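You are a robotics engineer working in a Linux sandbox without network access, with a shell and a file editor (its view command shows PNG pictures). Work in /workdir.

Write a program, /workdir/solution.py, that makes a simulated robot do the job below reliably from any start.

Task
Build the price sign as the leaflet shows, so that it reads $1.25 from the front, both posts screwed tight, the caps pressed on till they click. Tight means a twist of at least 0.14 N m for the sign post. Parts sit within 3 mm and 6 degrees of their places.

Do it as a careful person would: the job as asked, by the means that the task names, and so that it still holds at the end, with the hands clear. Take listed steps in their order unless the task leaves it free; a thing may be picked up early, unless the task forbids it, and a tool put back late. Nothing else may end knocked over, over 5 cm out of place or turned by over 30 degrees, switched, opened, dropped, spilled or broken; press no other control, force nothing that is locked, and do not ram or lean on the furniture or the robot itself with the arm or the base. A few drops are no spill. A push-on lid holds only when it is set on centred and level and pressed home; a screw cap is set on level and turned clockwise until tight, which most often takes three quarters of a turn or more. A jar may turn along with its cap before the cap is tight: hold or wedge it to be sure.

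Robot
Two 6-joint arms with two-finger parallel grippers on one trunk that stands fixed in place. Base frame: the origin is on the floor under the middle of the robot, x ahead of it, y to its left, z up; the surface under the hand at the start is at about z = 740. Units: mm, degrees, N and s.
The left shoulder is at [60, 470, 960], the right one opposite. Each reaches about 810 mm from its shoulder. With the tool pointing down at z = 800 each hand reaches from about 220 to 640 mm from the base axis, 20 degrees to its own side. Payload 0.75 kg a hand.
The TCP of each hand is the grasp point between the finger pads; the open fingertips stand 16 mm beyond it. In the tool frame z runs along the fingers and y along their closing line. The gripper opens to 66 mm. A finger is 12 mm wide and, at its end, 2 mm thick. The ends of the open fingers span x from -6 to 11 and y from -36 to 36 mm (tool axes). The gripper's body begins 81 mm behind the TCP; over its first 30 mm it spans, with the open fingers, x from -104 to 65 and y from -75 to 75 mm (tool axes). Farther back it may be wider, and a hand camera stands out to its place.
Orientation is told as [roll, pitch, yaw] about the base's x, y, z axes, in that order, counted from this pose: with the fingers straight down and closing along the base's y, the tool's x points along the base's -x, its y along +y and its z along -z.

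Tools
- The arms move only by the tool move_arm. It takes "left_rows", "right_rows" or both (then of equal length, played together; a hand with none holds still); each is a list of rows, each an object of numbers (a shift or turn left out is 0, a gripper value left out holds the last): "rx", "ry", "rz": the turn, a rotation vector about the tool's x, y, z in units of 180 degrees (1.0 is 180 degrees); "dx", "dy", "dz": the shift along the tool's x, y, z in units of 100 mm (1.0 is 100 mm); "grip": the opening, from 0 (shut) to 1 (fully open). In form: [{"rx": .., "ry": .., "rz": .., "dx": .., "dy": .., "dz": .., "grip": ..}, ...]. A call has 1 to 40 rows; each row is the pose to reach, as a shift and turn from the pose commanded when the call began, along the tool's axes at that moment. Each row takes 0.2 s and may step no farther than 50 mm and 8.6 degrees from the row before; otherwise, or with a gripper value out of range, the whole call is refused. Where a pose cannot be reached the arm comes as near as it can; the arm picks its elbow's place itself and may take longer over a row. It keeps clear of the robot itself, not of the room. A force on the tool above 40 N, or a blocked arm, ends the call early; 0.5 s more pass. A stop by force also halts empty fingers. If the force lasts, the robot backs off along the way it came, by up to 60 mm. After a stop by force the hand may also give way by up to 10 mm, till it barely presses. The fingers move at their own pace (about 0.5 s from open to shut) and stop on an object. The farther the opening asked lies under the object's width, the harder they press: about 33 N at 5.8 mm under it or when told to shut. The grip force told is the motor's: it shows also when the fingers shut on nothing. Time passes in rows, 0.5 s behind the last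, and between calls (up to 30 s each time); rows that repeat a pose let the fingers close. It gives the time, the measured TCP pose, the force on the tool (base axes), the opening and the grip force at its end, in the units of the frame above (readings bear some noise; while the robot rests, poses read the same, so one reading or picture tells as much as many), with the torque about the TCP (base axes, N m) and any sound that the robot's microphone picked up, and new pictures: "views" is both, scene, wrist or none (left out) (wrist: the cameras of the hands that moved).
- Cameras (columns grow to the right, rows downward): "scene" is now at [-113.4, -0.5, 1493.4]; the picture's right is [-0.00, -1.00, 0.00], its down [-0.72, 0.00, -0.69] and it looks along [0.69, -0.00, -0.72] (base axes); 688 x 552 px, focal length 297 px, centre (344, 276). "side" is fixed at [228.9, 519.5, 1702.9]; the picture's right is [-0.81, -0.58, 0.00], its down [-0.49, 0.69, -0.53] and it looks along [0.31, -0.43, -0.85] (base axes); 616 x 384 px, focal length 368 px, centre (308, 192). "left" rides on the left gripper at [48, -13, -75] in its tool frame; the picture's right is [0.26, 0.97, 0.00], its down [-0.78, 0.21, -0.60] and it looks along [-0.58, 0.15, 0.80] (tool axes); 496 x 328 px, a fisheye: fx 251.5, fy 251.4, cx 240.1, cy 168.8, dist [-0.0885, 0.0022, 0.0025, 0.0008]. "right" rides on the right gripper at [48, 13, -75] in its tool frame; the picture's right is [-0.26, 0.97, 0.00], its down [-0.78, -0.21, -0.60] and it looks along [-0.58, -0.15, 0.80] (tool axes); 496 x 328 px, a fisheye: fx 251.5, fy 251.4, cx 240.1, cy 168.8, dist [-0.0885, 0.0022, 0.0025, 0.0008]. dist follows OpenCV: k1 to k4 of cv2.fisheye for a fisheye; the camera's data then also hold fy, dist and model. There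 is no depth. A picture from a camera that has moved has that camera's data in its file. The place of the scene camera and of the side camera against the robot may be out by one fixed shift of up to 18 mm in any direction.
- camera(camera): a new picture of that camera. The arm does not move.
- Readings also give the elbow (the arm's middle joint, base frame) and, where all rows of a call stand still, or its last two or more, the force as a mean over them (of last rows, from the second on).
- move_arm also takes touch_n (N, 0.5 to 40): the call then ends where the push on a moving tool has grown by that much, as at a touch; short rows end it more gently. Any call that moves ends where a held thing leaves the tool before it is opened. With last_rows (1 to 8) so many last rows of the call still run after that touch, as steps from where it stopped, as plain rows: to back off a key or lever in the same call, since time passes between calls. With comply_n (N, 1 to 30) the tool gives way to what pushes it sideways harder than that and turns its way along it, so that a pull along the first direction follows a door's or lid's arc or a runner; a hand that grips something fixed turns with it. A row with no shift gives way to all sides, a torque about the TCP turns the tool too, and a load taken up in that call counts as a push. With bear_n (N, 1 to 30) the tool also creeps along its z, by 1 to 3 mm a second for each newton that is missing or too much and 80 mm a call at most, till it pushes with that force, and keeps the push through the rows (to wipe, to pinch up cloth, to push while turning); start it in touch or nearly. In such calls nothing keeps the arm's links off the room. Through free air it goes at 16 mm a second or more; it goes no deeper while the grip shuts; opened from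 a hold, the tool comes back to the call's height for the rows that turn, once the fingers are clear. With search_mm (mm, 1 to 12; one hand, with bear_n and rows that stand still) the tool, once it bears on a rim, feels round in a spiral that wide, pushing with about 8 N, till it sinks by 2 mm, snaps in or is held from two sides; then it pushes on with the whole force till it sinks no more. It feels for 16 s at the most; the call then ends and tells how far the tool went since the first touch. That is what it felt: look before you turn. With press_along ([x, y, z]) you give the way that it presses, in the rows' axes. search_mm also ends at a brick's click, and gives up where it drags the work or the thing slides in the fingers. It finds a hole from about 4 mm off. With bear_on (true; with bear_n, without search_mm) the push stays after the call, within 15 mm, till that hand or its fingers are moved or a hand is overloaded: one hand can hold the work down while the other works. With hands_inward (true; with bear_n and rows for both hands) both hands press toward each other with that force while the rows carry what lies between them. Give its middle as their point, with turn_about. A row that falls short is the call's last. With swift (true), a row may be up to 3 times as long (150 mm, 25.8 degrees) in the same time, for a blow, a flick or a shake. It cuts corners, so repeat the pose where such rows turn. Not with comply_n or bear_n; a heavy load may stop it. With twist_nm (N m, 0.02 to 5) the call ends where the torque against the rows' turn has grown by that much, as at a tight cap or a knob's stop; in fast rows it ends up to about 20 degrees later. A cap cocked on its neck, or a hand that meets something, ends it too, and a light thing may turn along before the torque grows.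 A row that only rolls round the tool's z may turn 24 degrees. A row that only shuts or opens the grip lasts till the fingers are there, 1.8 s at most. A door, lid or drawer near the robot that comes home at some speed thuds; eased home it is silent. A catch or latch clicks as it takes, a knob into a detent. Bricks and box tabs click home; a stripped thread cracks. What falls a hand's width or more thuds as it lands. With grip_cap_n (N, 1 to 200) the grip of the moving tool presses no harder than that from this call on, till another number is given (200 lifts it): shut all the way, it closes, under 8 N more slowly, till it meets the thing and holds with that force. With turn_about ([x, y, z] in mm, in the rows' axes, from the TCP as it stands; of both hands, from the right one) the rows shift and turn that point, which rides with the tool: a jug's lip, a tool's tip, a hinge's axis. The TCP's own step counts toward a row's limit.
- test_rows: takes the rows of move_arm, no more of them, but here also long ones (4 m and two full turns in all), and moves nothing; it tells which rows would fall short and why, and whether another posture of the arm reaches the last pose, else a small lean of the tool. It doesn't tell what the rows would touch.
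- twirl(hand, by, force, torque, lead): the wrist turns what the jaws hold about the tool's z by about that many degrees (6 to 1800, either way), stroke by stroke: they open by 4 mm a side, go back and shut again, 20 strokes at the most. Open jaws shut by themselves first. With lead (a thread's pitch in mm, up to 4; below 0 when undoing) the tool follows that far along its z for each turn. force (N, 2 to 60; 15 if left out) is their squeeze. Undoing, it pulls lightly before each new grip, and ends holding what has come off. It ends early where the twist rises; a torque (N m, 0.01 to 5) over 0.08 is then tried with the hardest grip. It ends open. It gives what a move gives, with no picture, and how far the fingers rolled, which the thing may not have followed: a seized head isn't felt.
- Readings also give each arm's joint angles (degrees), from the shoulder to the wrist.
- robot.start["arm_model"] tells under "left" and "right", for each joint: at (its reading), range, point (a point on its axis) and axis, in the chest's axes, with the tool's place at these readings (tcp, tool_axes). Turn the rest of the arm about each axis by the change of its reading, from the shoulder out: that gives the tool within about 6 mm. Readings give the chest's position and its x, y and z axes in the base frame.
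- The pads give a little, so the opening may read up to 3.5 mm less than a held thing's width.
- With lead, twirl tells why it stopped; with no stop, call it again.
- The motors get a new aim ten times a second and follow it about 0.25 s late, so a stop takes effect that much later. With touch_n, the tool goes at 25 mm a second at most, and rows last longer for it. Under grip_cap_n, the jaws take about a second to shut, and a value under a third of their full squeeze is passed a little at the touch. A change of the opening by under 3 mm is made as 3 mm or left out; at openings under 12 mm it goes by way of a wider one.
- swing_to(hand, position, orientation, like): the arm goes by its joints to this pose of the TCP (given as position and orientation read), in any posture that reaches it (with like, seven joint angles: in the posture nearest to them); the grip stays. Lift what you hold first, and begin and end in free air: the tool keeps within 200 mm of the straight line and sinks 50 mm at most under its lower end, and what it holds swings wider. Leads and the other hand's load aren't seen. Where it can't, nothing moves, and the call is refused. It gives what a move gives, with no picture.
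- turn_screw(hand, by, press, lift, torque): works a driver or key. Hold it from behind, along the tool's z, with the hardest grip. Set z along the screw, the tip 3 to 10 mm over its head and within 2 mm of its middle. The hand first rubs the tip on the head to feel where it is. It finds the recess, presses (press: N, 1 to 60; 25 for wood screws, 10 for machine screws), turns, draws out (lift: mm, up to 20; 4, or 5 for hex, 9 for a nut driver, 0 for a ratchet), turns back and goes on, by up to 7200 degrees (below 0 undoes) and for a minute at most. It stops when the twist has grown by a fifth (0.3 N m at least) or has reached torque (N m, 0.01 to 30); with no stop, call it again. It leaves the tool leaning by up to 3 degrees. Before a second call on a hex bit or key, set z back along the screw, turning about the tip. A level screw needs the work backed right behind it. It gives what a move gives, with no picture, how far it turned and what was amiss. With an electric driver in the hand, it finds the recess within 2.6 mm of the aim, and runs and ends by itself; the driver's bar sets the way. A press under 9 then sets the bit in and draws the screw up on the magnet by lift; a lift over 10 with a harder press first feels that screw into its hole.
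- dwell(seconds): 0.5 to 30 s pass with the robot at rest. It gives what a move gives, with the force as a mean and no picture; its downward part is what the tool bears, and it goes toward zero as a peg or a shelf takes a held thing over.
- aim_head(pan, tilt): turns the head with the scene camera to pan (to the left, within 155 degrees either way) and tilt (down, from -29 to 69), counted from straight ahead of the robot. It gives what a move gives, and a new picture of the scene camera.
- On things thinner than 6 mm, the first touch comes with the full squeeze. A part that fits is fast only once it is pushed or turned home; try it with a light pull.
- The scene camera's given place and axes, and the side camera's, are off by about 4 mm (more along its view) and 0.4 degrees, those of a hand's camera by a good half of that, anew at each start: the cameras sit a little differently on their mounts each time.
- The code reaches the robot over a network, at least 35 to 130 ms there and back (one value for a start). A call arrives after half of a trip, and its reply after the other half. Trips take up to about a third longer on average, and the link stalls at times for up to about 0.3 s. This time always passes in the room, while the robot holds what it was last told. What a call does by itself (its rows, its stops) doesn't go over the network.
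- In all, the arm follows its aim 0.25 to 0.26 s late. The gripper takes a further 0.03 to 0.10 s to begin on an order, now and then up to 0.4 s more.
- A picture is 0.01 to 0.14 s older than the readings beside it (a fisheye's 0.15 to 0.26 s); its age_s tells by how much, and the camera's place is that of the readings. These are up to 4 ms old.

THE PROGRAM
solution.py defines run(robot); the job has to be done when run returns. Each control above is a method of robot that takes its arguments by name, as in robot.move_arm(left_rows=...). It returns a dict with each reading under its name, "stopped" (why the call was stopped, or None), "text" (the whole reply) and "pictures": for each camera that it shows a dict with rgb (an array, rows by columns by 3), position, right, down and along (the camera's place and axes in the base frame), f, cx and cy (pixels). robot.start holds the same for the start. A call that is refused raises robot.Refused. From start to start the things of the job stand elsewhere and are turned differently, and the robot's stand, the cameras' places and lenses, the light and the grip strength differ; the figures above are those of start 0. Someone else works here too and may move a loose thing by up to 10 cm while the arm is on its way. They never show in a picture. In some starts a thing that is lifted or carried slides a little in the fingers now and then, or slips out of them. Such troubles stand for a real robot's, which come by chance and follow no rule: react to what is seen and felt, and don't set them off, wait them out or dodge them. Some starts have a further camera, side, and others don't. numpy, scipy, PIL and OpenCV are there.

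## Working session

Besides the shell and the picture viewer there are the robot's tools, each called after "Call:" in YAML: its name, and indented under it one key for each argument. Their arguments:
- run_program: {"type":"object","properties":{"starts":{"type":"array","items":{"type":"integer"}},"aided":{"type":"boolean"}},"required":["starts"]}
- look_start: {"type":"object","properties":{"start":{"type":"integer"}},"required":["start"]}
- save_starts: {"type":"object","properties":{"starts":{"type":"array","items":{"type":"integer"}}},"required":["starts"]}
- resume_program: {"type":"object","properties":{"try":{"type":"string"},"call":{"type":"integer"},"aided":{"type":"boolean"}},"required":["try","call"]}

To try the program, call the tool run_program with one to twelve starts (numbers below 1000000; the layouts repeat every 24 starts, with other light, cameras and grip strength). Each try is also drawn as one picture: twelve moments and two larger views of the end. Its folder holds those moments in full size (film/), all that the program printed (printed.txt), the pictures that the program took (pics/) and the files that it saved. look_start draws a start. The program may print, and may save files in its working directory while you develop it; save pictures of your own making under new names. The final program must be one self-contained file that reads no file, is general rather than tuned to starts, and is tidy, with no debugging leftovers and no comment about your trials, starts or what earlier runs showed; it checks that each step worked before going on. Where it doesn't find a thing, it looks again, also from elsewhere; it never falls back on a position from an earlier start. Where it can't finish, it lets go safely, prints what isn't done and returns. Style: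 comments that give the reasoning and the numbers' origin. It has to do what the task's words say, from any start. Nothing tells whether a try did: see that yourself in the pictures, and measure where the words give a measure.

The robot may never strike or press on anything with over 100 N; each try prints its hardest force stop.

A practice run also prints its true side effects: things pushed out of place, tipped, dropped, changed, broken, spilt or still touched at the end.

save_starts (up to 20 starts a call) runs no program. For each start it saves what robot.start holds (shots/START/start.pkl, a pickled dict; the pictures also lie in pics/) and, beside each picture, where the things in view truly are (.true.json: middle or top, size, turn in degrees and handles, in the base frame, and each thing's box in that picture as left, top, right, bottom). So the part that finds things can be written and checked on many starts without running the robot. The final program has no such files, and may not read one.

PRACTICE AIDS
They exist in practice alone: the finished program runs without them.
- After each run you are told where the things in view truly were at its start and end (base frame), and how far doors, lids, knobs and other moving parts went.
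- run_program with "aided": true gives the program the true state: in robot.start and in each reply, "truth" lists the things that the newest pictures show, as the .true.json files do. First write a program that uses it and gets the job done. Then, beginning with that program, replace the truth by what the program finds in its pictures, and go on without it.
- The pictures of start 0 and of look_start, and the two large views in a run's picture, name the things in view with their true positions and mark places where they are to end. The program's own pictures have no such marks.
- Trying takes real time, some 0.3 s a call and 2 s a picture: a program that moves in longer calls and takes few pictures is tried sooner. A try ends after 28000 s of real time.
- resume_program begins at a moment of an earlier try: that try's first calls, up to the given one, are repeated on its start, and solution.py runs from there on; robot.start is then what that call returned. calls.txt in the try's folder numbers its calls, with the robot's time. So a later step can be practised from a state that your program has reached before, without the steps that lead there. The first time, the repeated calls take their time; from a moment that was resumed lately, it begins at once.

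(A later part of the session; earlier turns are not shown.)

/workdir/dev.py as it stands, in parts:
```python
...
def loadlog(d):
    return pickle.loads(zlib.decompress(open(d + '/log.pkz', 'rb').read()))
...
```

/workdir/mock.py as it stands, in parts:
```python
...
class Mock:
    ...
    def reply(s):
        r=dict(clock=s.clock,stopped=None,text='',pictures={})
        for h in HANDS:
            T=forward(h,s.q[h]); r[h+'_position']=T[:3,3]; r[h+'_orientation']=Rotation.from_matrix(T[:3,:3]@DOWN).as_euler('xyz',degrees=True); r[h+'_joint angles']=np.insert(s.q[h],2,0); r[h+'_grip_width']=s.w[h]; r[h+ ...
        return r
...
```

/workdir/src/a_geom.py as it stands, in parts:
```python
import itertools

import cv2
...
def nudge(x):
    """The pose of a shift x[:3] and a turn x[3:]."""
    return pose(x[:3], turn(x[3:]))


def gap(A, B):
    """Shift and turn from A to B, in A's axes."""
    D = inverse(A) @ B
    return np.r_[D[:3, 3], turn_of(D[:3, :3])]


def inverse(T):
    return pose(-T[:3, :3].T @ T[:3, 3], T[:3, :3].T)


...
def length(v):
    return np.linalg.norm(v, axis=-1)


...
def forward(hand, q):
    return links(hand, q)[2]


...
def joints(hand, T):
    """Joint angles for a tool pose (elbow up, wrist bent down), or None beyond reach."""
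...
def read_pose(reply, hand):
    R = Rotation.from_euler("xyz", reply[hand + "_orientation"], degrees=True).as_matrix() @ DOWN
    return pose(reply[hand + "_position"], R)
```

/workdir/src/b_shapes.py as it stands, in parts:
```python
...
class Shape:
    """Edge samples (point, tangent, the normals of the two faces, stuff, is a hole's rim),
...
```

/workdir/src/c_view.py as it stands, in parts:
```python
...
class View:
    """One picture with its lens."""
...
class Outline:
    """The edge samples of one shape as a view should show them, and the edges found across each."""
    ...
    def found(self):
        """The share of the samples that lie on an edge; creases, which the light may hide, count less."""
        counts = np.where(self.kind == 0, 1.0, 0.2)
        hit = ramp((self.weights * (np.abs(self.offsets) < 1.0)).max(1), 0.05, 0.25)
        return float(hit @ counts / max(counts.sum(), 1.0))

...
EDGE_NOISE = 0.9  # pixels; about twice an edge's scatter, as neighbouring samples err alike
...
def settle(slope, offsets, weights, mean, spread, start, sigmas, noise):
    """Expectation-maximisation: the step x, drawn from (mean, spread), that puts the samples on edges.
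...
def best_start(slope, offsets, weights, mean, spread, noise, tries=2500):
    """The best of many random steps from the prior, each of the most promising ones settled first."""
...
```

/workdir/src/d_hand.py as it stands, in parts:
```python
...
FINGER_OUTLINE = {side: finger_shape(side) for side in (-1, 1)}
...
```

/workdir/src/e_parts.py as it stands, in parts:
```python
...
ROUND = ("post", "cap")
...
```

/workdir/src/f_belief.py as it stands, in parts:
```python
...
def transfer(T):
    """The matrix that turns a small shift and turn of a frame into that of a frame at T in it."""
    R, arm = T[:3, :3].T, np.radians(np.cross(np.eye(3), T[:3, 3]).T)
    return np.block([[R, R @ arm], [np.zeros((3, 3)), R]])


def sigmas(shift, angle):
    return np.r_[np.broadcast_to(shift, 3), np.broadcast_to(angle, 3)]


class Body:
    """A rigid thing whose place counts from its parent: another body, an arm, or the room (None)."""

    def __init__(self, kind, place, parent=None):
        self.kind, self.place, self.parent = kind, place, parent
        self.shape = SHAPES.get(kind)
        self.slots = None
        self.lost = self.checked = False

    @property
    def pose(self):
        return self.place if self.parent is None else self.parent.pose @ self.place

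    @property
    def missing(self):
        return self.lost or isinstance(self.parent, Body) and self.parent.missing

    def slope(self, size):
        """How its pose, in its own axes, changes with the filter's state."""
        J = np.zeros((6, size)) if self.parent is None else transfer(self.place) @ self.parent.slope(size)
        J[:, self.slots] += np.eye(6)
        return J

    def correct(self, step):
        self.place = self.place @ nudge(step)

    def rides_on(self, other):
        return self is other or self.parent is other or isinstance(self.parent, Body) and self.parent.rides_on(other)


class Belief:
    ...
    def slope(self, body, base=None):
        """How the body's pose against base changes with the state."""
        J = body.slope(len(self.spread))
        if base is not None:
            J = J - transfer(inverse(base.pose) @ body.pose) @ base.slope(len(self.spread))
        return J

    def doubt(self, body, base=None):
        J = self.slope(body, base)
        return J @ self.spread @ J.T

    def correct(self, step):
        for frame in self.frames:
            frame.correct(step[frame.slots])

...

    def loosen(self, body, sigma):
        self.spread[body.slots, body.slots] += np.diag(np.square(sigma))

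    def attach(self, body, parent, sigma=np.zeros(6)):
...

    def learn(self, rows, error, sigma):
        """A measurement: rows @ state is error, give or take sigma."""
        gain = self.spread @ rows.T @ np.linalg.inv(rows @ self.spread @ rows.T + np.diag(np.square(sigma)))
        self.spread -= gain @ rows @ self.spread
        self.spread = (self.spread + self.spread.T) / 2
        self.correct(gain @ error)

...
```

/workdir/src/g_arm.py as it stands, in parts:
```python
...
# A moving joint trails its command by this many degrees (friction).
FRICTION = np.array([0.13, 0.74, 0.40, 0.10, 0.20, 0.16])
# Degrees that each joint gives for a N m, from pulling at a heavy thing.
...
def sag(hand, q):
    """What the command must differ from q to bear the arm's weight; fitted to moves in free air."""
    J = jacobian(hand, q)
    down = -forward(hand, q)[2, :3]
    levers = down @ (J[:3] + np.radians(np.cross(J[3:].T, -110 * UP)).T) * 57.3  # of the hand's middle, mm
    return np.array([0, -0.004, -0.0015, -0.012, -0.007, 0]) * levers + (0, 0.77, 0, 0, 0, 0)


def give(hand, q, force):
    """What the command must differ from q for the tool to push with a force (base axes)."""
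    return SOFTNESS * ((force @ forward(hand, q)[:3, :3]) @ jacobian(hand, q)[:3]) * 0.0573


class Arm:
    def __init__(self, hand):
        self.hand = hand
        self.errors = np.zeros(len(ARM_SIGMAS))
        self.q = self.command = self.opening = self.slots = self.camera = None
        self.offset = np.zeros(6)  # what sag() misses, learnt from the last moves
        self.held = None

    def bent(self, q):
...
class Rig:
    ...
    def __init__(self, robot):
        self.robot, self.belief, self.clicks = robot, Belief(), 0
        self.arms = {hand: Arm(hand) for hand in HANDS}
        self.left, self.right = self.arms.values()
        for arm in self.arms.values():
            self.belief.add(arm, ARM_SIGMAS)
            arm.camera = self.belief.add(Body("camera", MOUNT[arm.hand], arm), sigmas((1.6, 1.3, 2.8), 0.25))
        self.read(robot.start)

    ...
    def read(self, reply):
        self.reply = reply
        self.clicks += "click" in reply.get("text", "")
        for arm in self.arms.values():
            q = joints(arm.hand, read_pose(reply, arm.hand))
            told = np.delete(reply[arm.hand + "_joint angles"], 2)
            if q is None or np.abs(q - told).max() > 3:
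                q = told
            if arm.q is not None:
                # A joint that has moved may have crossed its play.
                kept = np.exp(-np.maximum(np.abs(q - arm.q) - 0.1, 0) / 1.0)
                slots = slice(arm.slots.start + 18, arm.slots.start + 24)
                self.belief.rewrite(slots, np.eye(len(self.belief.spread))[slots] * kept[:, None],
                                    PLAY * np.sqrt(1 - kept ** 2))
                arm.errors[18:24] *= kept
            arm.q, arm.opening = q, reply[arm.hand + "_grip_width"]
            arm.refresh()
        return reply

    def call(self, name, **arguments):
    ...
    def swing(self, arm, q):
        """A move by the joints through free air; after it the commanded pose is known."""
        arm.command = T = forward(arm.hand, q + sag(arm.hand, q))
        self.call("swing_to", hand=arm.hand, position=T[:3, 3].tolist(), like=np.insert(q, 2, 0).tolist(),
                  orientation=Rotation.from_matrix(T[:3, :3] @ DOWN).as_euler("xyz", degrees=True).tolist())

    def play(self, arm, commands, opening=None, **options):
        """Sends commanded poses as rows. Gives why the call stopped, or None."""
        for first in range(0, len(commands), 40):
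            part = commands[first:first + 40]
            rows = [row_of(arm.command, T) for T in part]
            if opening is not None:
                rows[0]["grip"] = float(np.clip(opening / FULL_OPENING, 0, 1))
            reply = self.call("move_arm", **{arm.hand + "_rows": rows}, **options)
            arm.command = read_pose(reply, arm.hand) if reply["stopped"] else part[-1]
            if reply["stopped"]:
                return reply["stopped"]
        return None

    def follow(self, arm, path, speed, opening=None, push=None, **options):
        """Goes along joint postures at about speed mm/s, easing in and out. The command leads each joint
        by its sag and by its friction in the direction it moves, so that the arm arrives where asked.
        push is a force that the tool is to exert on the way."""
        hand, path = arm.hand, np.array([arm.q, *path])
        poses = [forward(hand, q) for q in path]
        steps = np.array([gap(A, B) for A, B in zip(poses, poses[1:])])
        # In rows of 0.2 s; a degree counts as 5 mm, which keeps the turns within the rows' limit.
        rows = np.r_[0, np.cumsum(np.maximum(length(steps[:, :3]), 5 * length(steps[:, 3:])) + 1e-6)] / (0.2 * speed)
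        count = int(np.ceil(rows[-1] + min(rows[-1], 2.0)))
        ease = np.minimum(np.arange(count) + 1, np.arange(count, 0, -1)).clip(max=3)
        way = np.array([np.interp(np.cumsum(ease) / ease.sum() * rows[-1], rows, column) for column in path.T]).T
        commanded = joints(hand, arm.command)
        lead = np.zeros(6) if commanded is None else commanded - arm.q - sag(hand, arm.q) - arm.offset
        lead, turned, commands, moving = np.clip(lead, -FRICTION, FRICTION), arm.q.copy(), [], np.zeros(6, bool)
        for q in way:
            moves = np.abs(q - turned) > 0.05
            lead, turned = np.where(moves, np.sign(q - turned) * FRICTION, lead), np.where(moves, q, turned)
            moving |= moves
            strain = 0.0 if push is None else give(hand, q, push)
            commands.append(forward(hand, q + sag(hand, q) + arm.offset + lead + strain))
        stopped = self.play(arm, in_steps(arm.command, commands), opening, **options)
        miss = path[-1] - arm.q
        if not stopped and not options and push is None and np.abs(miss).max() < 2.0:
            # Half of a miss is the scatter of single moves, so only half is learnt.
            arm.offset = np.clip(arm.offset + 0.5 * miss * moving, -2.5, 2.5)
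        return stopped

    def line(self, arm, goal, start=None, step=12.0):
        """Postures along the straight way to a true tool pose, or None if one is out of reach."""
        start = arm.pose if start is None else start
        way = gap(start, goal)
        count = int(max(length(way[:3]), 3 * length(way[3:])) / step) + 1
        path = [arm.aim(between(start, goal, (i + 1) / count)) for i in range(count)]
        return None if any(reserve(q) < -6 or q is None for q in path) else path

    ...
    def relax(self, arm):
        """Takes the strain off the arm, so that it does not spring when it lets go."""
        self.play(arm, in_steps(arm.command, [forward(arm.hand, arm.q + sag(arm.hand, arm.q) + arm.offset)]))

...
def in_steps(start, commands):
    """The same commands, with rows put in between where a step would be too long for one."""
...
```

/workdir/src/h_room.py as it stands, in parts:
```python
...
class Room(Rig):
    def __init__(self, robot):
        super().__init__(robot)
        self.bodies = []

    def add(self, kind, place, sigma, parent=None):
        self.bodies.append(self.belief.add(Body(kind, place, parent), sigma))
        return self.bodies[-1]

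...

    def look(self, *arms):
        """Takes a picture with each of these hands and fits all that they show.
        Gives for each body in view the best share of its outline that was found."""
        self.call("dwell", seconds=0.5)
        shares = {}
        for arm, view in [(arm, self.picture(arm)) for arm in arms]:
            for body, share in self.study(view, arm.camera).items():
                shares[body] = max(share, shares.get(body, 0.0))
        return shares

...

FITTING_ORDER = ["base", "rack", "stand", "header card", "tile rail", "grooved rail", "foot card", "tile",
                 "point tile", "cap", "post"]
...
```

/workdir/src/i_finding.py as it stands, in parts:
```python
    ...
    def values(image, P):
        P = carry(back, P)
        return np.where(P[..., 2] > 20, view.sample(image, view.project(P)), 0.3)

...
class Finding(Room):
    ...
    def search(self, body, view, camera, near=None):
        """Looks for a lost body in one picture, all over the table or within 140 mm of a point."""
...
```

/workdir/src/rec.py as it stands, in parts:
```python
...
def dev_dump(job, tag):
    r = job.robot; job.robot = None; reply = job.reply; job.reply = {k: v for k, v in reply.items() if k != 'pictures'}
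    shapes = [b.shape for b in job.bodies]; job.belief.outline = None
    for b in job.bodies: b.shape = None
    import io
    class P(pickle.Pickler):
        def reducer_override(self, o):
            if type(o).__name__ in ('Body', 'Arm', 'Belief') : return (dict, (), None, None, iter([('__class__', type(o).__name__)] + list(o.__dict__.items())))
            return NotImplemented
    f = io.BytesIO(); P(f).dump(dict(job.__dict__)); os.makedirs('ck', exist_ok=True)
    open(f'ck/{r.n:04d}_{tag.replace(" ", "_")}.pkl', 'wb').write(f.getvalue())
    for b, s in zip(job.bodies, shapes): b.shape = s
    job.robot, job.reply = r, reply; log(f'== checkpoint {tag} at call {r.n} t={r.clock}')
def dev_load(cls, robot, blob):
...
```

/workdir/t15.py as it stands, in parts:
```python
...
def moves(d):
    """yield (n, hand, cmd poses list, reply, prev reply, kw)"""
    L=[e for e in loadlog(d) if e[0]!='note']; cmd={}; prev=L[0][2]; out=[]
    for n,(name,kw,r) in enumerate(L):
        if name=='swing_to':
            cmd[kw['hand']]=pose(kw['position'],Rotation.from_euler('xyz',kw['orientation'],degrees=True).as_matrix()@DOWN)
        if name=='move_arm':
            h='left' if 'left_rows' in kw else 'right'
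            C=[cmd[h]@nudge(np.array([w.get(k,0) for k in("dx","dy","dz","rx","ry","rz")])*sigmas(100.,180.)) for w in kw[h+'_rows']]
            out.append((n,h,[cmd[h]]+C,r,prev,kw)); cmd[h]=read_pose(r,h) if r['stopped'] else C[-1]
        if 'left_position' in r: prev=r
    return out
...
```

View /workdir/start0/pics/000_scene.png

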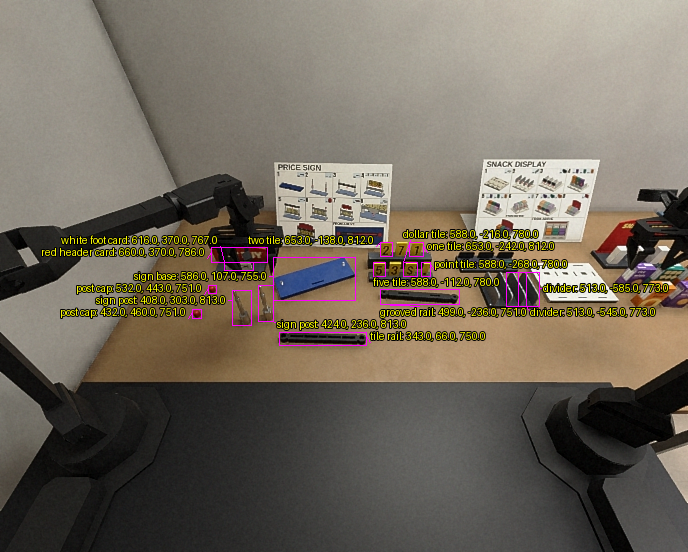

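```bash
cd /workdir; ls -d runs/013*; for d in runs/013*; do echo $d; grep -E "^<roll|twist_nm" $d/log.txt | sed -E 's/ o\[[^]]*\]//; s/ p\[[^]]*\]//; s/move_arm //' | awk '/twist_nm/{ if ($0 ~ /stop|Stop|ended/) print substr($0,1,210); next} {printf "%s ", $5 $7; if (++n%18==0) print ""} END{print ""}' | head -14; done 2>&1 | cut -c1-220 | head -70; grep -h -o "the held thing[^/]*" runs/01*/log.txt | sort | uniq -c | head -5
```

```text
runs/013_start0
runs/013_start10
runs/013_start11
runs/013_start14
runs/013_start2
runs/013_start23
runs/013_start0
np.float64(-153.5),0.45', np.float64(-164.0),0.44', np.float64(159.6),0.54', np.float64(-153.0),0.66', np.float64(-164.4),0.31', np.float64(159.7),0.39', np.float64(-153.5),0.53', np.float64(-164.0),0.54', np.float64(159
np.float64(2.8),0.00', np.float64(-6.8),2.40', np.float64(-154.0),1.33', np.float64(-163.6),1.63', 
runs/013_start10
  #80 t=102.7 {'twist_nm': 0.1} -> F[3.6, -3.6, 7.7] T[-0.13, -0.21, 0.04] w11.8 | left joints allow a turn about the tool's z of: [20.0, -330.0] / stops so far: 1
np.float64(-153.6),1.37', np.float64(-163.8),1.53',   #111 t=152.3 {'twist_nm': 0.1} -> F[-3.2, 3.6, 4.0] T[-0.39, 0.01, 0.07] w11.8 | left joints allow a turn about the tool's z of: [20.0, -330.0] / stops so far: 1
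np.float64(-153.7),1.20', np.float64(-164.0),1.20',   #127 t=178.0 {'twist_nm': 3} -> F[-6.4, 4.4, 2.9] T[0.0, -0.2, 0.2] w24.5 | left joints allow a turn about the tool's z of: [30.0, -310.0] / stops so far: 1
  #128 t=179.8 {'twist_nm': 3} -> F[-7.3, 5.7, 3.2] T[-0.07, -0.13, 0.19] w24.5 | left joints allow a turn about the tool's z of: [30.0, -310.0] / stops so far: 1
  #129 t=181.6 {'twist_nm': 3} -> F[-8.5, 5.6, 0.2] T[-0.27, -0.2, 0.17] w24.5 | left joints allow a turn about the tool's z of: [30.0, -320.0] / stops so far: 1
  #130 t=183.1 {'twist_nm': 3} -> F[-8.6, 6.0, 0.7] T[-0.29, -0.18, 0.17] w24.5 | left joints allow a turn about the tool's z of: [20.0, -320.0] / stops so far: 1
  #145 t=204.8 {'twist_nm': 3} -> F[-8.7, 4.3, 3.8] T[-0.03, -0.11, 0.19] w25.0 | left joints allow a turn about the tool's z of: [60.0, -280.0] / stops so far: 1
  #146 t=206.6 {'twist_nm': 3} -> F[-8.3, 2.3, 2.4] T[0.13, -0.17, 0.13] w25.0 | left joints allow a turn about the tool's z of: [60.0, -280.0] / stops so far: 1
  #147 t=208.3 {'twist_nm': 3} -> F[-11.6, 6.1, 2.4] T[-0.05, -0.16, 0.22] w25.0 | left joints allow a turn about the tool's z of: [60.0, -280.0] / stops so far: 1
  #148 t=210.1 {'twist_nm': 3} -> F[-11.3, 4.2, 0.9] T[-0.05, -0.15, 0.25] w25.0 | left joints allow a turn about the tool's z of: [60.0, -280.0] / stops so far: 1

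runs/013_start11
np.float64(-153.5),0.31', np.float64(-163.8),0.50', np.float64(160.2),0.12', np.float64(-153.7),0.47', np.float64(-163.7),0.82', np.float64(159.5),0.43', np.float64(-153.5),1.20', np.float64(-163.8),1.40', 
runs/013_start14
np.float64(-153.6),0.82', np.float64(-164.2),0.64', np.float64(159.6),0.27', np.float64(-153.7),0.65', np.float64(-164.1),0.58', np.float64(159.8),0.18', np.float64(-153.3),0.92', np.float64(-164.1),0.83', np.float64(159
np.float64(-52.9),0.00', np.float64(-62.9),1.90', 
runs/013_start2
np.float64(-153.6),0.59', np.float64(-164.3),0.28', np.float64(159.7),0.20', np.float64(-153.2),0.85', np.float64(-163.9),0.99', np.float64(-153.2),0.84', np.float64(-164.7),0.32', np.float64(159.6),0.21', np.float64(-15
np.float64(-124.1),0.00', 
np.float64(-134.6),1.40', 
runs/013_start23
  #84 t=109.6 {'twist_nm': 0.1} -> F[2.5, -3.0, 3.0] T[0.05, 0.15, 0.04] w11.8 | left joints allow a turn about the tool's z of: [20.0, -330.0] / stops so far: 1
np.float64(-153.5),0.59', np.float64(-164.3),0.27', np.float64(159.8),0.14',   #95 t=125.0 {'twist_nm': 0.1} -> F[-6.4, 6.4, 1.2] T[-0.13, -0.27, 0.02] w11.6 | left joints allow a turn about the tool's z of: [20.0, -330.
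np.float64(-153.6),0.64', np.float64(-163.8),0.77', np.float64(159.7),0.43',   #106 t=141.1 {'twist_nm': 0.1} -> F[-1.2, -1.2, -4.6] T[-0.31, -0.16, 0.04] w11.6 | left joints allow a turn about the tool's z of: [20.0, -3
np.float64(-153.5),0.76', np.float64(-164.1),0.73', np.float64(160.0),0.10',   #117 t=156.0 {'twist_nm': 0.1} -> F[1.4, -2.2, 0.2] T[0.07, -0.15, 0.04] w11.8 | left joints allow a turn about the tool's z of: [20.0, -330.
np.float64(-153.2),0.70', np.float64(-164.3),0.38', np.float64(159.5),0.38',   #126 t=168.1 {'twist_nm': 0.1} -> F[-1.0, 1.7, -0.4] T[0.02, 0.03, -0.13] w11.8 | left joints allow a turn about the tool's z of: [180.0, -16
np.float64(7.1),0.00', np.float64(-2.2),2.70',   #156 t=214.8 {'twist_nm': 0.1} -> F[-3.2, 3.8, 3.6] T[-0.3, -0.19, 0.0] w11.8 | left joints allow a turn about the tool's z of: [20.0, -330.0] / stops so far: 1
np.float64(-153.2),1.58', np.float64(-163.8),1.84',   #173 t=239.2 {'twist_nm': 3} -> F[-7.6, 7.4, 3.9] T[0.18, 0.08, 0.22] w23.2 | left joints allow a turn about the tool's z of: [20.0, -320.0] / stops so far: 1
  #174 t=241.1 {'twist_nm': 3} -> F[-6.6, 6.8, 5.5] T[0.18, 0.05, 0.22] w23.2 | left joints allow a turn about the tool's z of: [20.0, -320.0] / stops so far: 1
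  #175 t=242.8 {'twist_nm': 3} -> F[-7.2, 7.1, 2.3] T[0.16, -0.13, 0.25] w23.2 | left joints allow a turn about the tool's z of: [20.0, -320.0] / stops so far: 1
  #176 t=244.6 {'twist_nm': 3} -> F[-6.7, 6.9, 4.2] T[0.19, -0.16, 0.22] w23.2 | left joints allow a turn about the tool's z of: [20.0, -320.0] / stops so far: 1
  #192 t=269.9 {'twist_nm': 3} -> F[-8.6, 4.1, 4.2] T[0.11, -0.34, 0.42] w24.9 | left joints allow a turn about the tool's z of: [60.0, -280.0] / stops so far: 1
  #193 t=271.7 {'twist_nm': 3} -> F[-7.3, 2.5, 2.1] T[-0.07, -0.16, 0.35] w23.9 | left joints allow a turn about the tool's z of: [60.0, -280.0] / stops so far: 1
  #194 t=273.5 {'twist_nm': 3} -> F[-7.7, 0.9, 0.0] T[-0.13, -0.3, 0.5] w23.2 | left joints allow a turn about the tool's z of: [60.0, -280.0] / stops so far: 1
  #195 t=275.3 {'twist_nm': 3} -> F[-10.8, 1.0, -0.3] T[-0.19, -0.33, 0.65] w22.4 | left joints allow a turn about the tool's z of: [60.0, -280.0] / stops so far: 1
      3 the held thing left the tool; the commanded pose is now the measured one
```

```bash
cd /workdir; cat mock.py t14.py t24.py t25.py t26.py dev.py | cut -c1-240
```

```text
# offline kinematic mock: python mock.py 'code using R' layouts...
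from dev import *; exec(source()); from lay import things; import traceback
KINDS = {'sign base': 'base', 'sign post': 'post', 'post cap': 'cap', 'tile rail': 'tile rail', 'grooved rail': 'grooved rail'}
class Mock:
    class Refused(Exception): pass
    def __init__(s):
        s.cmd={h:forward(h,REST[h]+sag(h,REST[h])) for h in HANDS}; s.q={h:REST[h].copy() for h in HANDS}; s.w={h:66. for h in HANDS}; s.clock=0; s.n=0; s.strain={h:0 for h in HANDS}; s.start=s.reply()
    def reply(s):
        r=dict(clock=s.clock,stopped=None,text='',pictures={})
        for h in HANDS:
            T=forward(h,s.q[h]); r[h+'_position']=T[:3,3]; r[h+'_orientation']=Rotation.from_matrix(T[:3,:3]@DOWN).as_euler('xyz',degrees=True); r[h+'_joint angles']=np.insert(s.q[h],2,0); r[h+'_grip_width']=s.w[h]; r[h+'_contact_force']=np
        return r
    def move_arm(s,**k):
        s.n+=1
        for h in HANDS:
            rows=k.get(h+'_rows')
            if rows:
                assert len(rows)<=40; prev=pose(); s.clock+=.2*len(rows)+.6
                for w in rows:
                    T=nudge(np.array([w[k] for k in("dx","dy","dz","rx","ry","rz")])*sigmas(100.,180.)); g=gap(prev,T); prev=T
                    assert length(g[:3])<=50 and (length(g[3:])<=8.6 or length(g[:5])<.01 and abs(g[5])<=24),g
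                    if 'grip' in w: s.w[h]=w['grip']*66
                s.cmd[h]=s.cmd[h]@T
        return s.reply()
    def dwell(s,seconds): s.n+=1; s.clock+=seconds+.4; return s.reply()
def patch():
    f0=Rig.follow
    def follow(self,arm,path,*a,**k):
        self.robot.q[arm.hand]=np.array(path[-1]); k.pop('touch_n',None); return f0(self,arm,path,*a,**k)
    Rig.follow=follow
    def look(self,*arms): self.call('dwell',seconds=.5); return {b:1. for b in self.bodies}
    Room.look=look
    def clasp(self,arm,grip,what): self.grip(arm,grip.width); V and print('   %s takes %s yaw %d pitch %d at %s t=%d'%(arm.hand,what,grip.yaw,grip.pitch,grip.point,self.robot.clock)); LOG.append(what+':'+arm.hand[0]+str(grip.pitch))
    Handling.clasp=clasp
    r0=Building.roll
    def roll(self,arm,to,**k):
        r0(self,arm,to,**k); self.robot.q[arm.hand][5]=to; self.read(self.robot.reply()); self.strokes=getattr(self,'strokes',0)+bool(k); return 2*(self.strokes%2==0)
    Building.roll=roll
V=False; LOG=[]
def world(s,cls,seed=0):
    R=cls(Mock()); rng=np.random.default_rng(seed+s)
    for a in R.arms.values():
        a.command=R.robot.cmd[a.hand]
        if seed: a.errors[:]=rng.normal(size=len(ARM_SIGMAS))*ARM_SIGMAS; a.refresh()
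    for t in things(s):
        x,y,_=t['centre']; n=t['name']
        if n in KINDS: R.add(KINDS[n],standing(x,y,t['yaw']),np.zeros(6))
        if n=='five tile':
            rack=R.add('rack',standing(588,y-78,-90),np.zeros(6))
            for (p,w),sign in zip(RACK_PLACES.items(),'53$.271'): R.add('tile' if w>30 else 'point tile',pose(p),np.zeros(6),rack).sign=sign
        if n=='red header card':
            st=R.add('stand',standing(638,y,-90),np.zeros(6)); R.add('header card',pose((0,22,4.5)),np.zeros(6),st); R.add('foot card',pose((0,-22,4.5)),np.zeros(6),st)
    return R
if __name__=='__main__':
    patch(); V='-v' in sys.argv; cls=Job if 'Job' in globals() else Building; exec(open('t14.py').read()); seed=int(next((a[2:] for a in sys.argv if a.startswith('-s')),0))
    for s in [int(a) for a in sys.argv[2:] if a[0]!='-'] or range(24):
        R=world(s,cls,seed); t=time.process_time(); LOG.clear(); err=''
        try: exec(sys.argv[1])
        except Stuck as e: err='STUCK '+str(e)+' '+' '.join(f.name for f in traceback.extract_tb(e.__traceback__)[2:])
        print(s,'cpu %.0f'%(time.process_time()-t),'t=%d'%R.robot.clock,' '.join(LOG),err,flush=True)
def steps(R):
    R.base=R.all('base')[0]; R.place_base(R.base)
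    for x in (112,-112):
        post=min((p for p in R.all('post') if p.parent is None), key=lambda p: length(p.pose[:2,3]-R.base.pose[:2,3]))
        R.mount_post(post,x)
    for p in R.all('post'): R.tighten(p)
    R.hang_rail(R.all('tile rail')[0])
    for sign,x in zip(PRICE,SLOT_X): R.slot_tile(next(t for t in R.bodies if getattr(t,'sign',0)==sign),x)
    R.hang_rail(R.all('grooved rail')[0])
from dev import *; exec(source())
def data(s):
    L=loadlog(f'runs/015_start{s}'); out=[]; rd=None; tr={}
    for c,kw,r in L:
        if 'left_position' in r: rd=r
        if c=='camera': out.append((kw['camera'],r['pictures'][kw['camera']],rd)); 
        if c=='camera' and kw['camera']=='scene': T=r['truth']
    return out,T
if __name__=='__main__':
    ims=[]
    for s,k in ((96,2),(104,2),(99,3),(101,7)):
        D,T=data(s); h,p,rd=D[k]; V=View(p); cam=Body('camera',V.given); L=likeness(V,cam); print(s,V.f,V.width,V.height)
        a=np.dstack([L[BLUE],L[YELLOW],L[RED]])+L[DARK][...,None]*.5; b=np.dstack([L[CHROME]]*3)
        row=[V.rgb[...,::-1].astype(np.uint8),(255*a.clip(0,1)).astype(np.uint8),(255*b).astype(np.uint8)]
        ims+=[i[130:400,110:580] if h=='scene' else i[::-1,::-1][30:300,13:483].copy() for i in row]
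    sheet(ims,3)
from t24 import *
KINDS = {'sign base': 'base', 'sign post': 'post', 'post cap': 'cap', 'tile rail': 'tile rail', 'grooved rail': 'grooved rail'}
class Stub:
    def __init__(s,rd): s.start=rd
def furnish(R,b):
    if b.kind=='rack':
        for p,w in RACK_PLACES.items(): R.add('tile' if w>30 else 'point tile',pose(p),sigmas((.4,.3,.2),(1,.4,.5)),b)
    if b.kind=='stand':
        for k,p in STAND_PLACES.items(): R.add(k,pose(p),sigmas((2,2,1),(1.5,.4,.5)),b)
if __name__=='__main__':
  for s in range(96,108):
    D,T=data(s); h,p,rd=D[2]; R=Finding(Stub(rd)); V=View(p); R.head=R.belief.add(Body("camera", V.given), sigmas(9.0, 0.4)); t=time.process_time(); out=[]
    for k in ('rack','stand','base','tile rail','grooved rail','cap','cap','post','post'):
        b=R.add(k,standing(0,0),np.zeros(6)); b.lost=True; R.contrast=None; ok=R.search(b,V,R.head)
        if not ok: out.append(k+' -'); continue
        furnish(R,b); P=b.pose[:2,3]
        if k=='rack': e=P-(np.array(next(t['centre'] for t in T if t['name']=='five tile')[:2])-(0,78)); x='%.0f'%(yaw_of(b.pose)+90)
        elif k=='stand': e=P-(np.array(next(t['centre'] for t in T if t['name']=='red header card')[:2])-(22,0)); x='%.0f'%(yaw_of(b.pose)+90)
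        else:
            t0=min((t for t in T if t['name'] in KINDS and KINDS[t['name']][-3:]==k[-3:]),key=lambda t:length(P-t['centre'][:2])); e=P-t0['centre'][:2]; x=''
            if k=='base': x='%.0f'%wrap(yaw_of(b.pose)-t0['yaw'])
            if k=='base' or 'rail' in k: x+=' %s c%.2f'%(t0['name'][0],slot_contrast(V,R.head,b,R.hiders(R.head,b)))
        out.append('%s(%.0f %.0f) %s %.2f'%(k[:2],*e,x,R.belief.outline.found()))
    print(s,'%.0fs'%(time.process_time()-t),' | '.join(out))
from t25 import *
def err(R,T):
    out=[]
    for b in R.bodies:
        k=b.kind; P=b.pose[:2,3]
        if k not in LOOKS: continue
        if b.lost: out.append(k[:2]+' -'); continue
        if k=='rack': e=P-(np.array(next(t['centre'] for t in T if t['name']=='five tile')[:2])-(0,78))
        elif k=='stand': e=P-(np.array(next(t['centre'] for t in T if t['name']=='red header card')[:2])-(22,0))
        else:
            t0=min((t for t in T if KINDS.get(t['name'])==k),key=lambda t:length(P-t['centre'][:2])); e=P-t0['centre'][:2]
            if k=='base' and abs(wrap(yaw_of(b.pose)-t0['yaw']))>5: e*=999
        out.append('%s%s%.0f'%(k[:2],'=' if b.checked else '?',length(e)))
    return ' '.join(out)
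def survey(s,verbose=True):
    D,T=data(s); R=Finding(Stub(D[0][2])); views=[]
    for h,p,rd in D[:2]:
        R.robot.camera=lambda camera:{'pictures':{camera:p}}; R.calibrate_camera(R.arms[h])
    for k in ('rack','stand','base','tile rail','grooved rail','cap','cap','post','post'):
        b=R.add(k,standing(0,0),np.zeros(6)); b.lost=True; furnish(R,b)
    last=''
    for i,(h,p,rd) in enumerate(D[2:]):
        R.read(rd); R.robot.camera=lambda camera:{'pictures':{camera:p}}; R.trials=[]
        V,cam=(R.overview(),R.head) if h=='scene' else (R.picture(R.arms[h]),R.arms[h].camera)
        sh=R.review([(V,cam)]); e=err(R,T); views.append((V,cam.pose.copy()))
        if verbose and (i in (0,3,6) or '-' in last): print(s,i,e,[t for t in R.trials if t[0]=='stand' and 'st -' in e or t[0]=='post' and 'po -' in e and i<4][:3])
        last=e
    return R,views
if __name__=='__main__':
    for s in sys.argv[1:] or range(96,108): survey(int(s))
import pickle, zlib, glob, sys, json, time
import numpy as np
np.set_printoptions(precision=2, suppress=True, linewidth=200)
def source(upto='zz'):
    return ''.join(open(f).read() for f in sorted(glob.glob('/workdir/src/[a-z]_*.py')) if f.split('/')[-1] < upto)
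def loadlog(d):
    return pickle.loads(zlib.decompress(open(d + '/log.pkz', 'rb').read()))
def draw(view, outlines, scale=2, gamma=0.7, crop=None):
    import cv2
    im = (255 * (view.rgb[..., ::-1] / 255) ** gamma).astype(np.uint8)
    im[~view.usable] = (im[~view.usable] * 0.6 + np.array([40, 0, 40])).astype(np.uint8)
    im = cv2.resize(im, None, fx=scale, fy=scale, interpolation=cv2.INTER_CUBIC)
    for o in outlines:
        ok = (o.weights * (np.abs(o.offsets) < 1.0)).max(1) > 0.15 if hasattr(o, 'weights') and len(o.pixels) else np.ones(len(o.pixels), bool)
        for p, g in zip(o.pixels, ok):
            cv2.circle(im, tuple(np.round(((p + .5) * scale - .5) * 16).astype(int)), 12, (0, 255, 0) if g else (255, 0, 255), -1, cv2.LINE_AA, 4)
    if crop is not None:
        x, y, w, h = crop; im = im[int(y * scale):int((y + h) * scale), int(x * scale):int((x + w) * scale)]
    return im
def sheet(ims, cols, out='/workdir/v/a.png'):
    import cv2
    H = max(i.shape[0] for i in ims); W = max(i.shape[1] for i in ims)
    ims = [cv2.copyMakeBorder(i, 0, H - i.shape[0], 0, W - i.shape[1], 0) for i in ims]
    while len(ims) % cols: ims.append(np.zeros_like(ims[0]))
    cv2.imwrite(out, np.vstack([np.hstack(ims[i:i + cols]) for i in range(0, len(ims), cols)]))
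def scatter(x, y, xl=None, yl=None, c=None, title='', W=260, H=300, line=False):
    import cv2
    x, y = np.asarray(x, float), np.asarray(y, float); xl = xl or (x.min(), x.max() + 1e-9); yl = yl or (y.min(), y.max() + 1e-9)
    im = np.full((H, W, 3), 255, np.uint8); P = lambda a, b: (int((a - xl[0]) / (xl[1] - xl[0]) * (W - 1)), int((yl[1] - b) / (yl[1] - yl[0]) * (H - 1)))
    def ticks(l): st = 10 ** np.floor(np.log10((l[1] - l[0]) / 2)); st *= 1 if (l[1] - l[0]) / st < 9 else 2 if (l[1] - l[0]) / st < 15 else 5; return np.arange(np.ceil(l[0] / st), l[1] / st) * st
    for t in ticks(xl): cv2.line(im, P(t, yl[0]), P(t, yl[1]), (225,) * 3 if abs(t) > 1e-9 else (150,) * 3); cv2.putText(im, '%g' % t, (P(t, 0)[0] + 1, H - 3), 0, .33, (0, 0, 0))
    for t in ticks(yl): cv2.line(im, P(xl[0], t), P(xl[1], t), (225,) * 3 if abs(t) > 1e-9 else (150,) * 3); cv2.putText(im, '%g' % t, (2, P(0, t)[1] - 1), 0, .33, (0, 0, 0))
    c = np.zeros(len(x)) if c is None else np.asarray(c, float); c = cv2.applyColorMap((255 * (c - c.min()) / (np.ptp(c) + 1e-9)).astype(np.uint8)[None], cv2.COLORMAP_JET)[0]
    for a, b, k in zip(x, y, c): cv2.circle(im, P(a, b), 2, tuple(int(v) for v in k), -1)
    if line: cv2.polylines(im, [np.array([P(a, b) for a, b in zip(x, y)])], False, (0, 0, 0))
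    cv2.putText(im, title, (30, 12), 0, .4, (0, 0, 0)); cv2.rectangle(im, (0, 0), (W - 1, H - 1), (0, 0, 0)); return im
```

```bash
cd /workdir; cat > t27.py <<'E'
from dev import *
import re
for d in sorted(glob.glob('runs/013*')):
    L=loadlog(d); out=[]
    for c,kw,r in L:
        if c=='move_arm' and kw.get('twist_nm')==0.1:
            out.append('%s%.0f(Tz%.2f,z%.1f)'%('S' if r['stopped'] else '',r['left_joint angles'][6],r['left_torque'][2],r['left_position'][2]))
            if r['stopped']: st=r['stopped']
    print(d[-7:],' '.join(out))
print(st)
L=loadlog('runs/013_start23'); print([r['text'] for c,kw,r in L if c=='move_arm' and r['stopped']][0][-700:]); print([r for c,kw,r in L if c=='move_arm'][0].keys())
E
python t27.py; grep -h -E "Stuck|checkpoint" runs/013_start*/log.txt | grep -v raise | awk '{printf "%s | ", substr($0,1,60)}' | sed 's/== checkpoint //g; s/ at call//g' | cut -c1-1800
```

```text
_start0 -154(Tz0.03,z851.8) -153(Tz0.03,z852.0) -154(Tz-0.01,z849.1) -153(Tz-0.01,z847.7) S3(Tz-0.09,z847.4) -154(Tz0.07,z850.2)
start10 -154(Tz0.04,z852.3) -154(Tz0.07,z852.5)
start11 -154(Tz0.03,z851.2) -154(Tz-0.03,z848.1) -154(Tz-0.02,z848.7)
start14 -154(Tz0.03,z851.9) -154(Tz0.04,z852.2) -153(Tz0.02,z850.8) -153(Tz0.01,z849.6) S-53(Tz-0.05,z847.9)
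_start2 -154(Tz-0.02,z850.4) -153(Tz0.04,z850.1) -153(Tz0.09,z851.2) -153(Tz0.11,z848.0) -153(Tz0.03,z848.0) -153(Tz0.12,z847.0) S-124(Tz-0.05,z847.4)
start23 -154(Tz0.04,z851.2) -154(Tz0.02,z851.8) -154(Tz0.04,z848.3) -153(Tz0.04,z849.2) S7(Tz-0.13,z847.8) -153(Tz0.00,z850.4)
stopped in row 9 (left hand): the torque grew by the amount asked; the commanded pose is now the measured one
int angles: [32.8, 2.9, 0.0, 94.4, 0.0, 82.9, 2.6]
left_elbow: [123.0, 429.9, 1256.9]
right_position: [458.5, 37.3, 773.6]
right_orientation: [3.2, -20.2, 46.6]
right_contact_force: [12.0, 17.2, 0.0]
right_torque: [-0.47, -0.18, 0.0]
right_grip_width: 7.4
right_grasp_force: 32.9
right_joint angles: [51.4, 60.7, 0.0, 47.6, 2.0, 51.5, 3.2]
right_elbow: [241.1, -243.1, 1055.1]
right joints allow a turn about the tool's z of: [170.0, -180.0]
chest position: [-0.2, 0.2, 960.1]
chest axes: [[1.0, 0.0001, 0.0001], [-0.0001, 1.0, -0.0001], [-0.0001, 0.0001, 1.0]]
head pan, tilt: [0.1, 47.9]
stops so far: 1
stopped in row 5 (right hand): the arm was blocked; the commanded pose is now the measured one
dict_keys(['stopped', 'text', 'clock', 'left_position', 'left_orientation', 'left_contact_force', 'left_torque', 'left_grip_width', 'left_grasp_force', 'left_joint angles', 'left_elbow', 'right_position', 'right_orientation', 'right_contact_force', 'right_torque', 'right_grip_width', 'right_grasp_force', 'right_joint angles', 'right_elbow', "left joints allow a turn about the tool's z of", 'chest position', 'chest axes', 'head pan, tilt', 'truth', 'pictures'])
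survey 12 t=12.1 | sited 79 t=96.7 | post112 150 t=201.1 | post-112 182 t=243.9 | tight0 202 t=278.7 | tight1 220 t=306.4 | <run_path>.Stuck: the fingers shut to 0.0 mm on the tile rai | survey 12 t=12.2 | sited 53 t=60.0 | post112 84 t=107.5 | post-112 115 t=157.0 | tight0 133 t=187.1 | tight1 151 t=214.1 | rail 213 t=302.7 | tile0 262 t=361.6 | tile1 304 t=413.9 | tile2 337 t=458.4 | tile3 371 t=503.9 | tile4 411 t=555.0 | grooved 477 t=639.2 | survey 12 t=12.9 | sited 110 t=143.4 | post112 162 t=226.4 | <run_path>.Stuck: the post is not where it was | survey 12 t=12.0 | sited 50 t=61.4 | post112 125 t=173.1 | <run_path>.Stuck: the post is not where it was | survey 12 t=12.9 | sited 124 t=161.9 | post112 161 t=225.4 | post-112 230 t=335.7 | tight0 248 t=368.1 | tight1 266 t=393.5 | rail 361 t=506.5 | tile0 392 t=551.8 | tile1 423 t=597.7 | tile2 453 t=635.0 | tile3 486 t=675.1 | tile4 517 t=711.5 | <run_path>.Stuck: the grooved rail does not go in | survey 12 t=12.7 | sited 50 t=60.5 | post112 130 t=173.7 | post-112 160 t=219.6 | tight0 179 t=248.6 | tight1 198 t=279.7 | <run_path>.Stuck: the fingers shut to 0.0 mm on the tile rai | 
```

```bash
cd /workdir; python - <<'E'
import re
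def sub(f, a, b, n=1):
    s=open(f).read(); assert s.count(a)>=1, (f,a); open(f,'w').write(s.replace(a,b) if n==0 else s.replace(a,b,n))
g='src/g_arm.py'
sub(g,'''        self.offset = np.zeros(6)  # what sag() misses, learnt from the last moves
        self.held = None
''','''        self.lags = np.array([-FRICTION, FRICTION])  # the command's lead going down and up, learnt as it moves
        self.held = self.hold = None  # the part in the fingers and the grip on it

    def unstrained(self, q):
        """The command that holds a posture with no friction taken up."""
        return forward(self.hand, q + sag(self.hand, q) + self.lags.mean(0))
''')
sub(g,'FRICTION = np.array([0.13, 0.74, 0.40, 0.10, 0.20, 0.16])','FRICTION = np.array([0.13, 0.80, 0.40, 0.10, 0.20, 0.16])')
sub(g,'''                arm.errors[18:24] *= kept
''','''                arm.errors[18:24] *= kept
                # What the model of the errors leaves out grows with the way that the joints go.
                index = arm.slots.start + np.arange(6)
                self.belief.spread[index, index] += 0.012 ** 2 * np.minimum(np.abs(q - arm.q), 60)
''')
sub(g,'''        arm.command = T = forward(arm.hand, q + sag(arm.hand, q))
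''','''        arm.command = T = arm.unstrained(q)
''')
sub(g,'''            arm.command = read_pose(reply, arm.hand) if reply["stopped"] else part[-1]
            if reply["stopped"]:
                return reply["stopped"]
        return None
''','''            arm.command = part[-1]
            if reply["stopped"]:
                self.anchor(arm)
                return reply["stopped"]
        return None

    def anchor(self, arm):
        """After a stop the commanded pose is only roughly the measured one; a swing on the spot fixes it."""
        measured = read_pose(self.reply, arm.hand)
        try:
            self.swing(arm, arm.q)
        except self.robot.Refused:
            arm.command = measured
''')
s=open(g).read()
a=s.index('        commanded = joints(hand, arm.command)'); b=s.index('    def line(self, arm, goal')
s=s[:a]+'''        commanded = joints(hand, arm.command)
        lead = arm.lags.mean(0) if commanded is None else np.clip(commanded - arm.q - sag(hand, arm.q), *arm.lags)
        at, heading, commands = arm.q.copy(), np.zeros(6), []
        for q in way:
            # Starting a joint scatters it by 0.12 degrees, so for less it is left alone.
            moves = (np.abs(q - at) > 0.12) | (np.sign(q - at) * heading > 0)
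            heading, at = np.where(moves, np.sign(q - at), heading), np.where(moves, q, at)
            lead = np.where(moves, np.where(heading > 0, arm.lags[1], arm.lags[0]), lead)
            commands.append(forward(hand, at + sag(hand, at) + lead + (0 if push is None else give(hand, at, push))))
        stopped = self.play(arm, in_steps(arm.command, commands), opening, **options)
        miss = (at - arm.q) * np.abs(heading)
        if free and not stopped and np.abs(miss).max() < 2.0:
            # Half of a miss is the scatter of single moves; a quarter holds for the other direction too.
            arm.lags = arm.lags + miss * np.where([heading < 0, heading > 0], 0.5, 0.25)
            half = np.clip(np.diff(arm.lags, axis=0) / 2, 0.5 * FRICTION, 2 * FRICTION)
            arm.lags = np.clip(arm.lags.mean(0), -2.5, 2.5) + half * [[-1], [1]]
        return stopped

'''+s[b:]
s=s.replace('def follow(self, arm, path, speed, opening=None, push=None, **options):','def follow(self, arm, path, speed, opening=None, push=None, free=True, **options):')
s=s.replace('''        push is a force that the tool is to exert on the way."""''','''        push is a force that the tool is to exert on the way; only free moves teach about the friction."""''')
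s=s.replace('''[forward(arm.hand, arm.q + sag(arm.hand, arm.q) + arm.offset)]))''','''[arm.unstrained(arm.q)]))''')
s=s.replace('''        self.clicks += "click" in reply.get("text", "")
''','''        self.sounds += [sound for sound in ("click", "thud", "crack") if sound in reply.get("text", "")]
''').replace('self.robot, self.belief, self.clicks = robot, Belief(), 0','self.robot, self.belief, self.sounds = robot, Belief(), []')
open(g,'w').write(s)

f='src/f_belief.py'
s=open(f).read()
s=s.replace('''    def loosen(self, body, sigma):
        self.spread[body.slots, body.slots] += np.diag(np.square(sigma))
''','''    def loosen(self, body, spread):
        self.spread[body.slots, body.slots] += spread
''')
a=s.index('    def learn(self, rows');
s=s[:a]+'''    def match(self, view, camera, body, hiders, slack=0.0, shape=None):
        """Fits a body's edges to a picture, allowing for the further covariance slack.
        Gives None if too little of it is in view."""
        shape, back = shape or body.shape, inverse(camera.pose)
        place = start = back @ body.pose
        hiders = [(solid, back @ where) for solid, where in hiders]
        outline = Outline(view, shape, place, hiders)
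        if len(outline.pixels) < 14:
            return None
        # The shapes are good to about 0.1 mm, which no number of pictures improves.
        prior = self.doubt(body, camera) + slack + np.diag(sigmas(0.1, 0.08) ** 2)
        wander = np.sqrt(np.sum(outline.slope @ prior * outline.slope, 1))
        widest = int(np.clip(3 * np.percentile(wander, 90) + 2, 4, 60))
        for reach in (widest, min(widest, 10), 4, 3)[0 if widest > 10 else 1:]:
            moved = gap(start, place)
            outline = Outline(view, shape, place, hiders).search(reach)
            if len(outline.pixels) < 10:
                return None
            data = outline.slope, outline.offsets, outline.weights
            first = best_start(*data, -moved, prior, EDGE_NOISE) if reach > 4 else np.zeros(6)
            step, after, _ = settle(*data, -moved, prior, first, (2, 1.4, 1, 0.8, 0.8), EDGE_NOISE)
            place = place @ nudge(step)
        outline, moved = Outline(view, shape, place, hiders).search(3), gap(start, place)
        believable = moved @ np.linalg.solve(prior, moved) < 7 ** 2
        return Match(outline.found() * believable, outline, widest, moved, prior, after, slack)

    def accept(self, match, camera, body):
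        self.loosen(body, match.slack)
        gain = self.spread @ self.slope(body, camera).T @ np.linalg.inv(match.prior)
        self.spread -= gain @ (match.prior - match.after) @ gain.T
        self.spread = (self.spread + self.spread.T) / 2
        self.correct(gain @ match.moved)


'''
s=s.replace('''class Body:
''','''def spread_about(frame, sigma):
    """The covariance, in a body's axes, of shifts and turns of so many mm and degrees about a frame in it."""
    A = transfer(inverse(frame))
    return A @ np.diag(np.square(sigma)) @ A.T


# A fit of a body to a picture: the share of its outline that lies on edges, how many pixels were searched,
# how far it moved for that, and its covariances against the camera.
Match = collections.namedtuple("Match", "share outline reach moved prior after slack")


class Body:
''')
open(f,'w').write(s)
sub('src/a_geom.py','import itertools\n','import collections\nimport itertools\n')

h='src/h_room.py'
s=open(h).read()
a=s.index('    def look(self, *arms):'); b=s.index('FITTING_ORDER = [')
s=s[:a]+'''    def slack(self, body):
        """How far a body may have been displaced unnoticed, as a covariance."""
        if isinstance(body.parent, Arm):  # flat pads let it slide and turn in their plane
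            return spread_about(inverse(body.place), sigmas((3, 0.5, 3), (1, 6, 1)))
        if body.parent is None:
            return on_table(body, 6.0, 3.0)
        return np.diag(sigmas((1.5, 1.0, 2.0), 2.0) ** 2)

    def study(self, view, camera):
        """Fits all that a picture shows. Gives the matches."""
        back, matches = inverse(camera.pose), {}
        near = [body for body in self.bodies if not body.missing and length((back @ body.pose)[:3, 3]) < camera.range]
        # Large, clear things first: once they have placed the camera, small ones are not mistaken.
        near.sort(key=lambda body: FITTING_ORDER.index(body.kind))
        for first_round in (True, False):
            for body in list(near):
                hiders = self.hiders(camera, body)
                match = self.belief.match(view, camera, body, hiders)
                if match is None:
                    if not first_round or matches:
                        near.remove(body)
                    continue
                if first_round and (match.share < 0.7 or match.reach > 10 and len(match.outline.pixels) < 70):
                    continue
                if match.share < 0.6:
                    wider = self.belief.match(view, camera, body, hiders, self.slack(body))
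                    if wider and wider.share > max(0.7, match.share + 0.15) and len(wider.outline.pixels) > 30:
                        match = wider
                if match.share >= (SEEN if match.reach <= 10 else 0.6):
                    self.belief.accept(match, camera, body)
                matches[body] = match
                near.remove(body)
        return matches

    def calibrate_camera(self, arm):
        """The open fingers show how the camera sits on the hand."""
        view = View(self.robot.camera(camera=arm.hand)["pictures"][arm.hand])
        fingers = Shape()
        fingers.edges = np.vstack([FINGER_OUTLINE[side].edges + np.eye(14)[1] * side * arm.opening / 2
                                   for side in (-1, 1)])
        hand = self.belief.add(Body("fingers", pose(), arm), np.zeros(6))
        match = self.belief.match(view, arm.camera, hand, [], shape=fingers)
        if match and match.share > SEEN:
            self.belief.accept(match, arm.camera, hand)


SEEN = 0.45  # the share of a thing's outline that has to be found; clutter gives up to about 0.35


def on_table(body, shift, angle):
    """The covariance of a thing that may have slid and turned on the table by so many mm and degrees."""
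    upright = body.place[2, 2] > 0.9
    tilt, angle = 0.05 if upright else 2.0, 0.0 if upright and body.kind in ROUND else angle
    return spread_about(pose(R=body.place[:3, :3].T), sigmas((shift, shift, 0.1 if upright else 1.0), (tilt, tilt, angle)))


'''+s[b:]
s=s.replace('''        self.bodies = []

    def add(''','''        self.bodies = []
        for arm in self.arms.values():
            arm.camera.range = 480.0  # farther things are too small in a hand's picture

    def add(''')
open(h,'w').write(s)
E
grep -n "offset\b" src/*.py | grep -v offsets | head
```

```text
src/b_shapes.py:129:            offset = eye[:2] - (x, y)
src/b_shapes.py:130:            a, b = np.sum(ray[:, :2] ** 2, 1), ray[:, :2] @ offset
src/b_shapes.py:131:            square = b * b - a * (offset @ offset - (radius + grow) ** 2)
```

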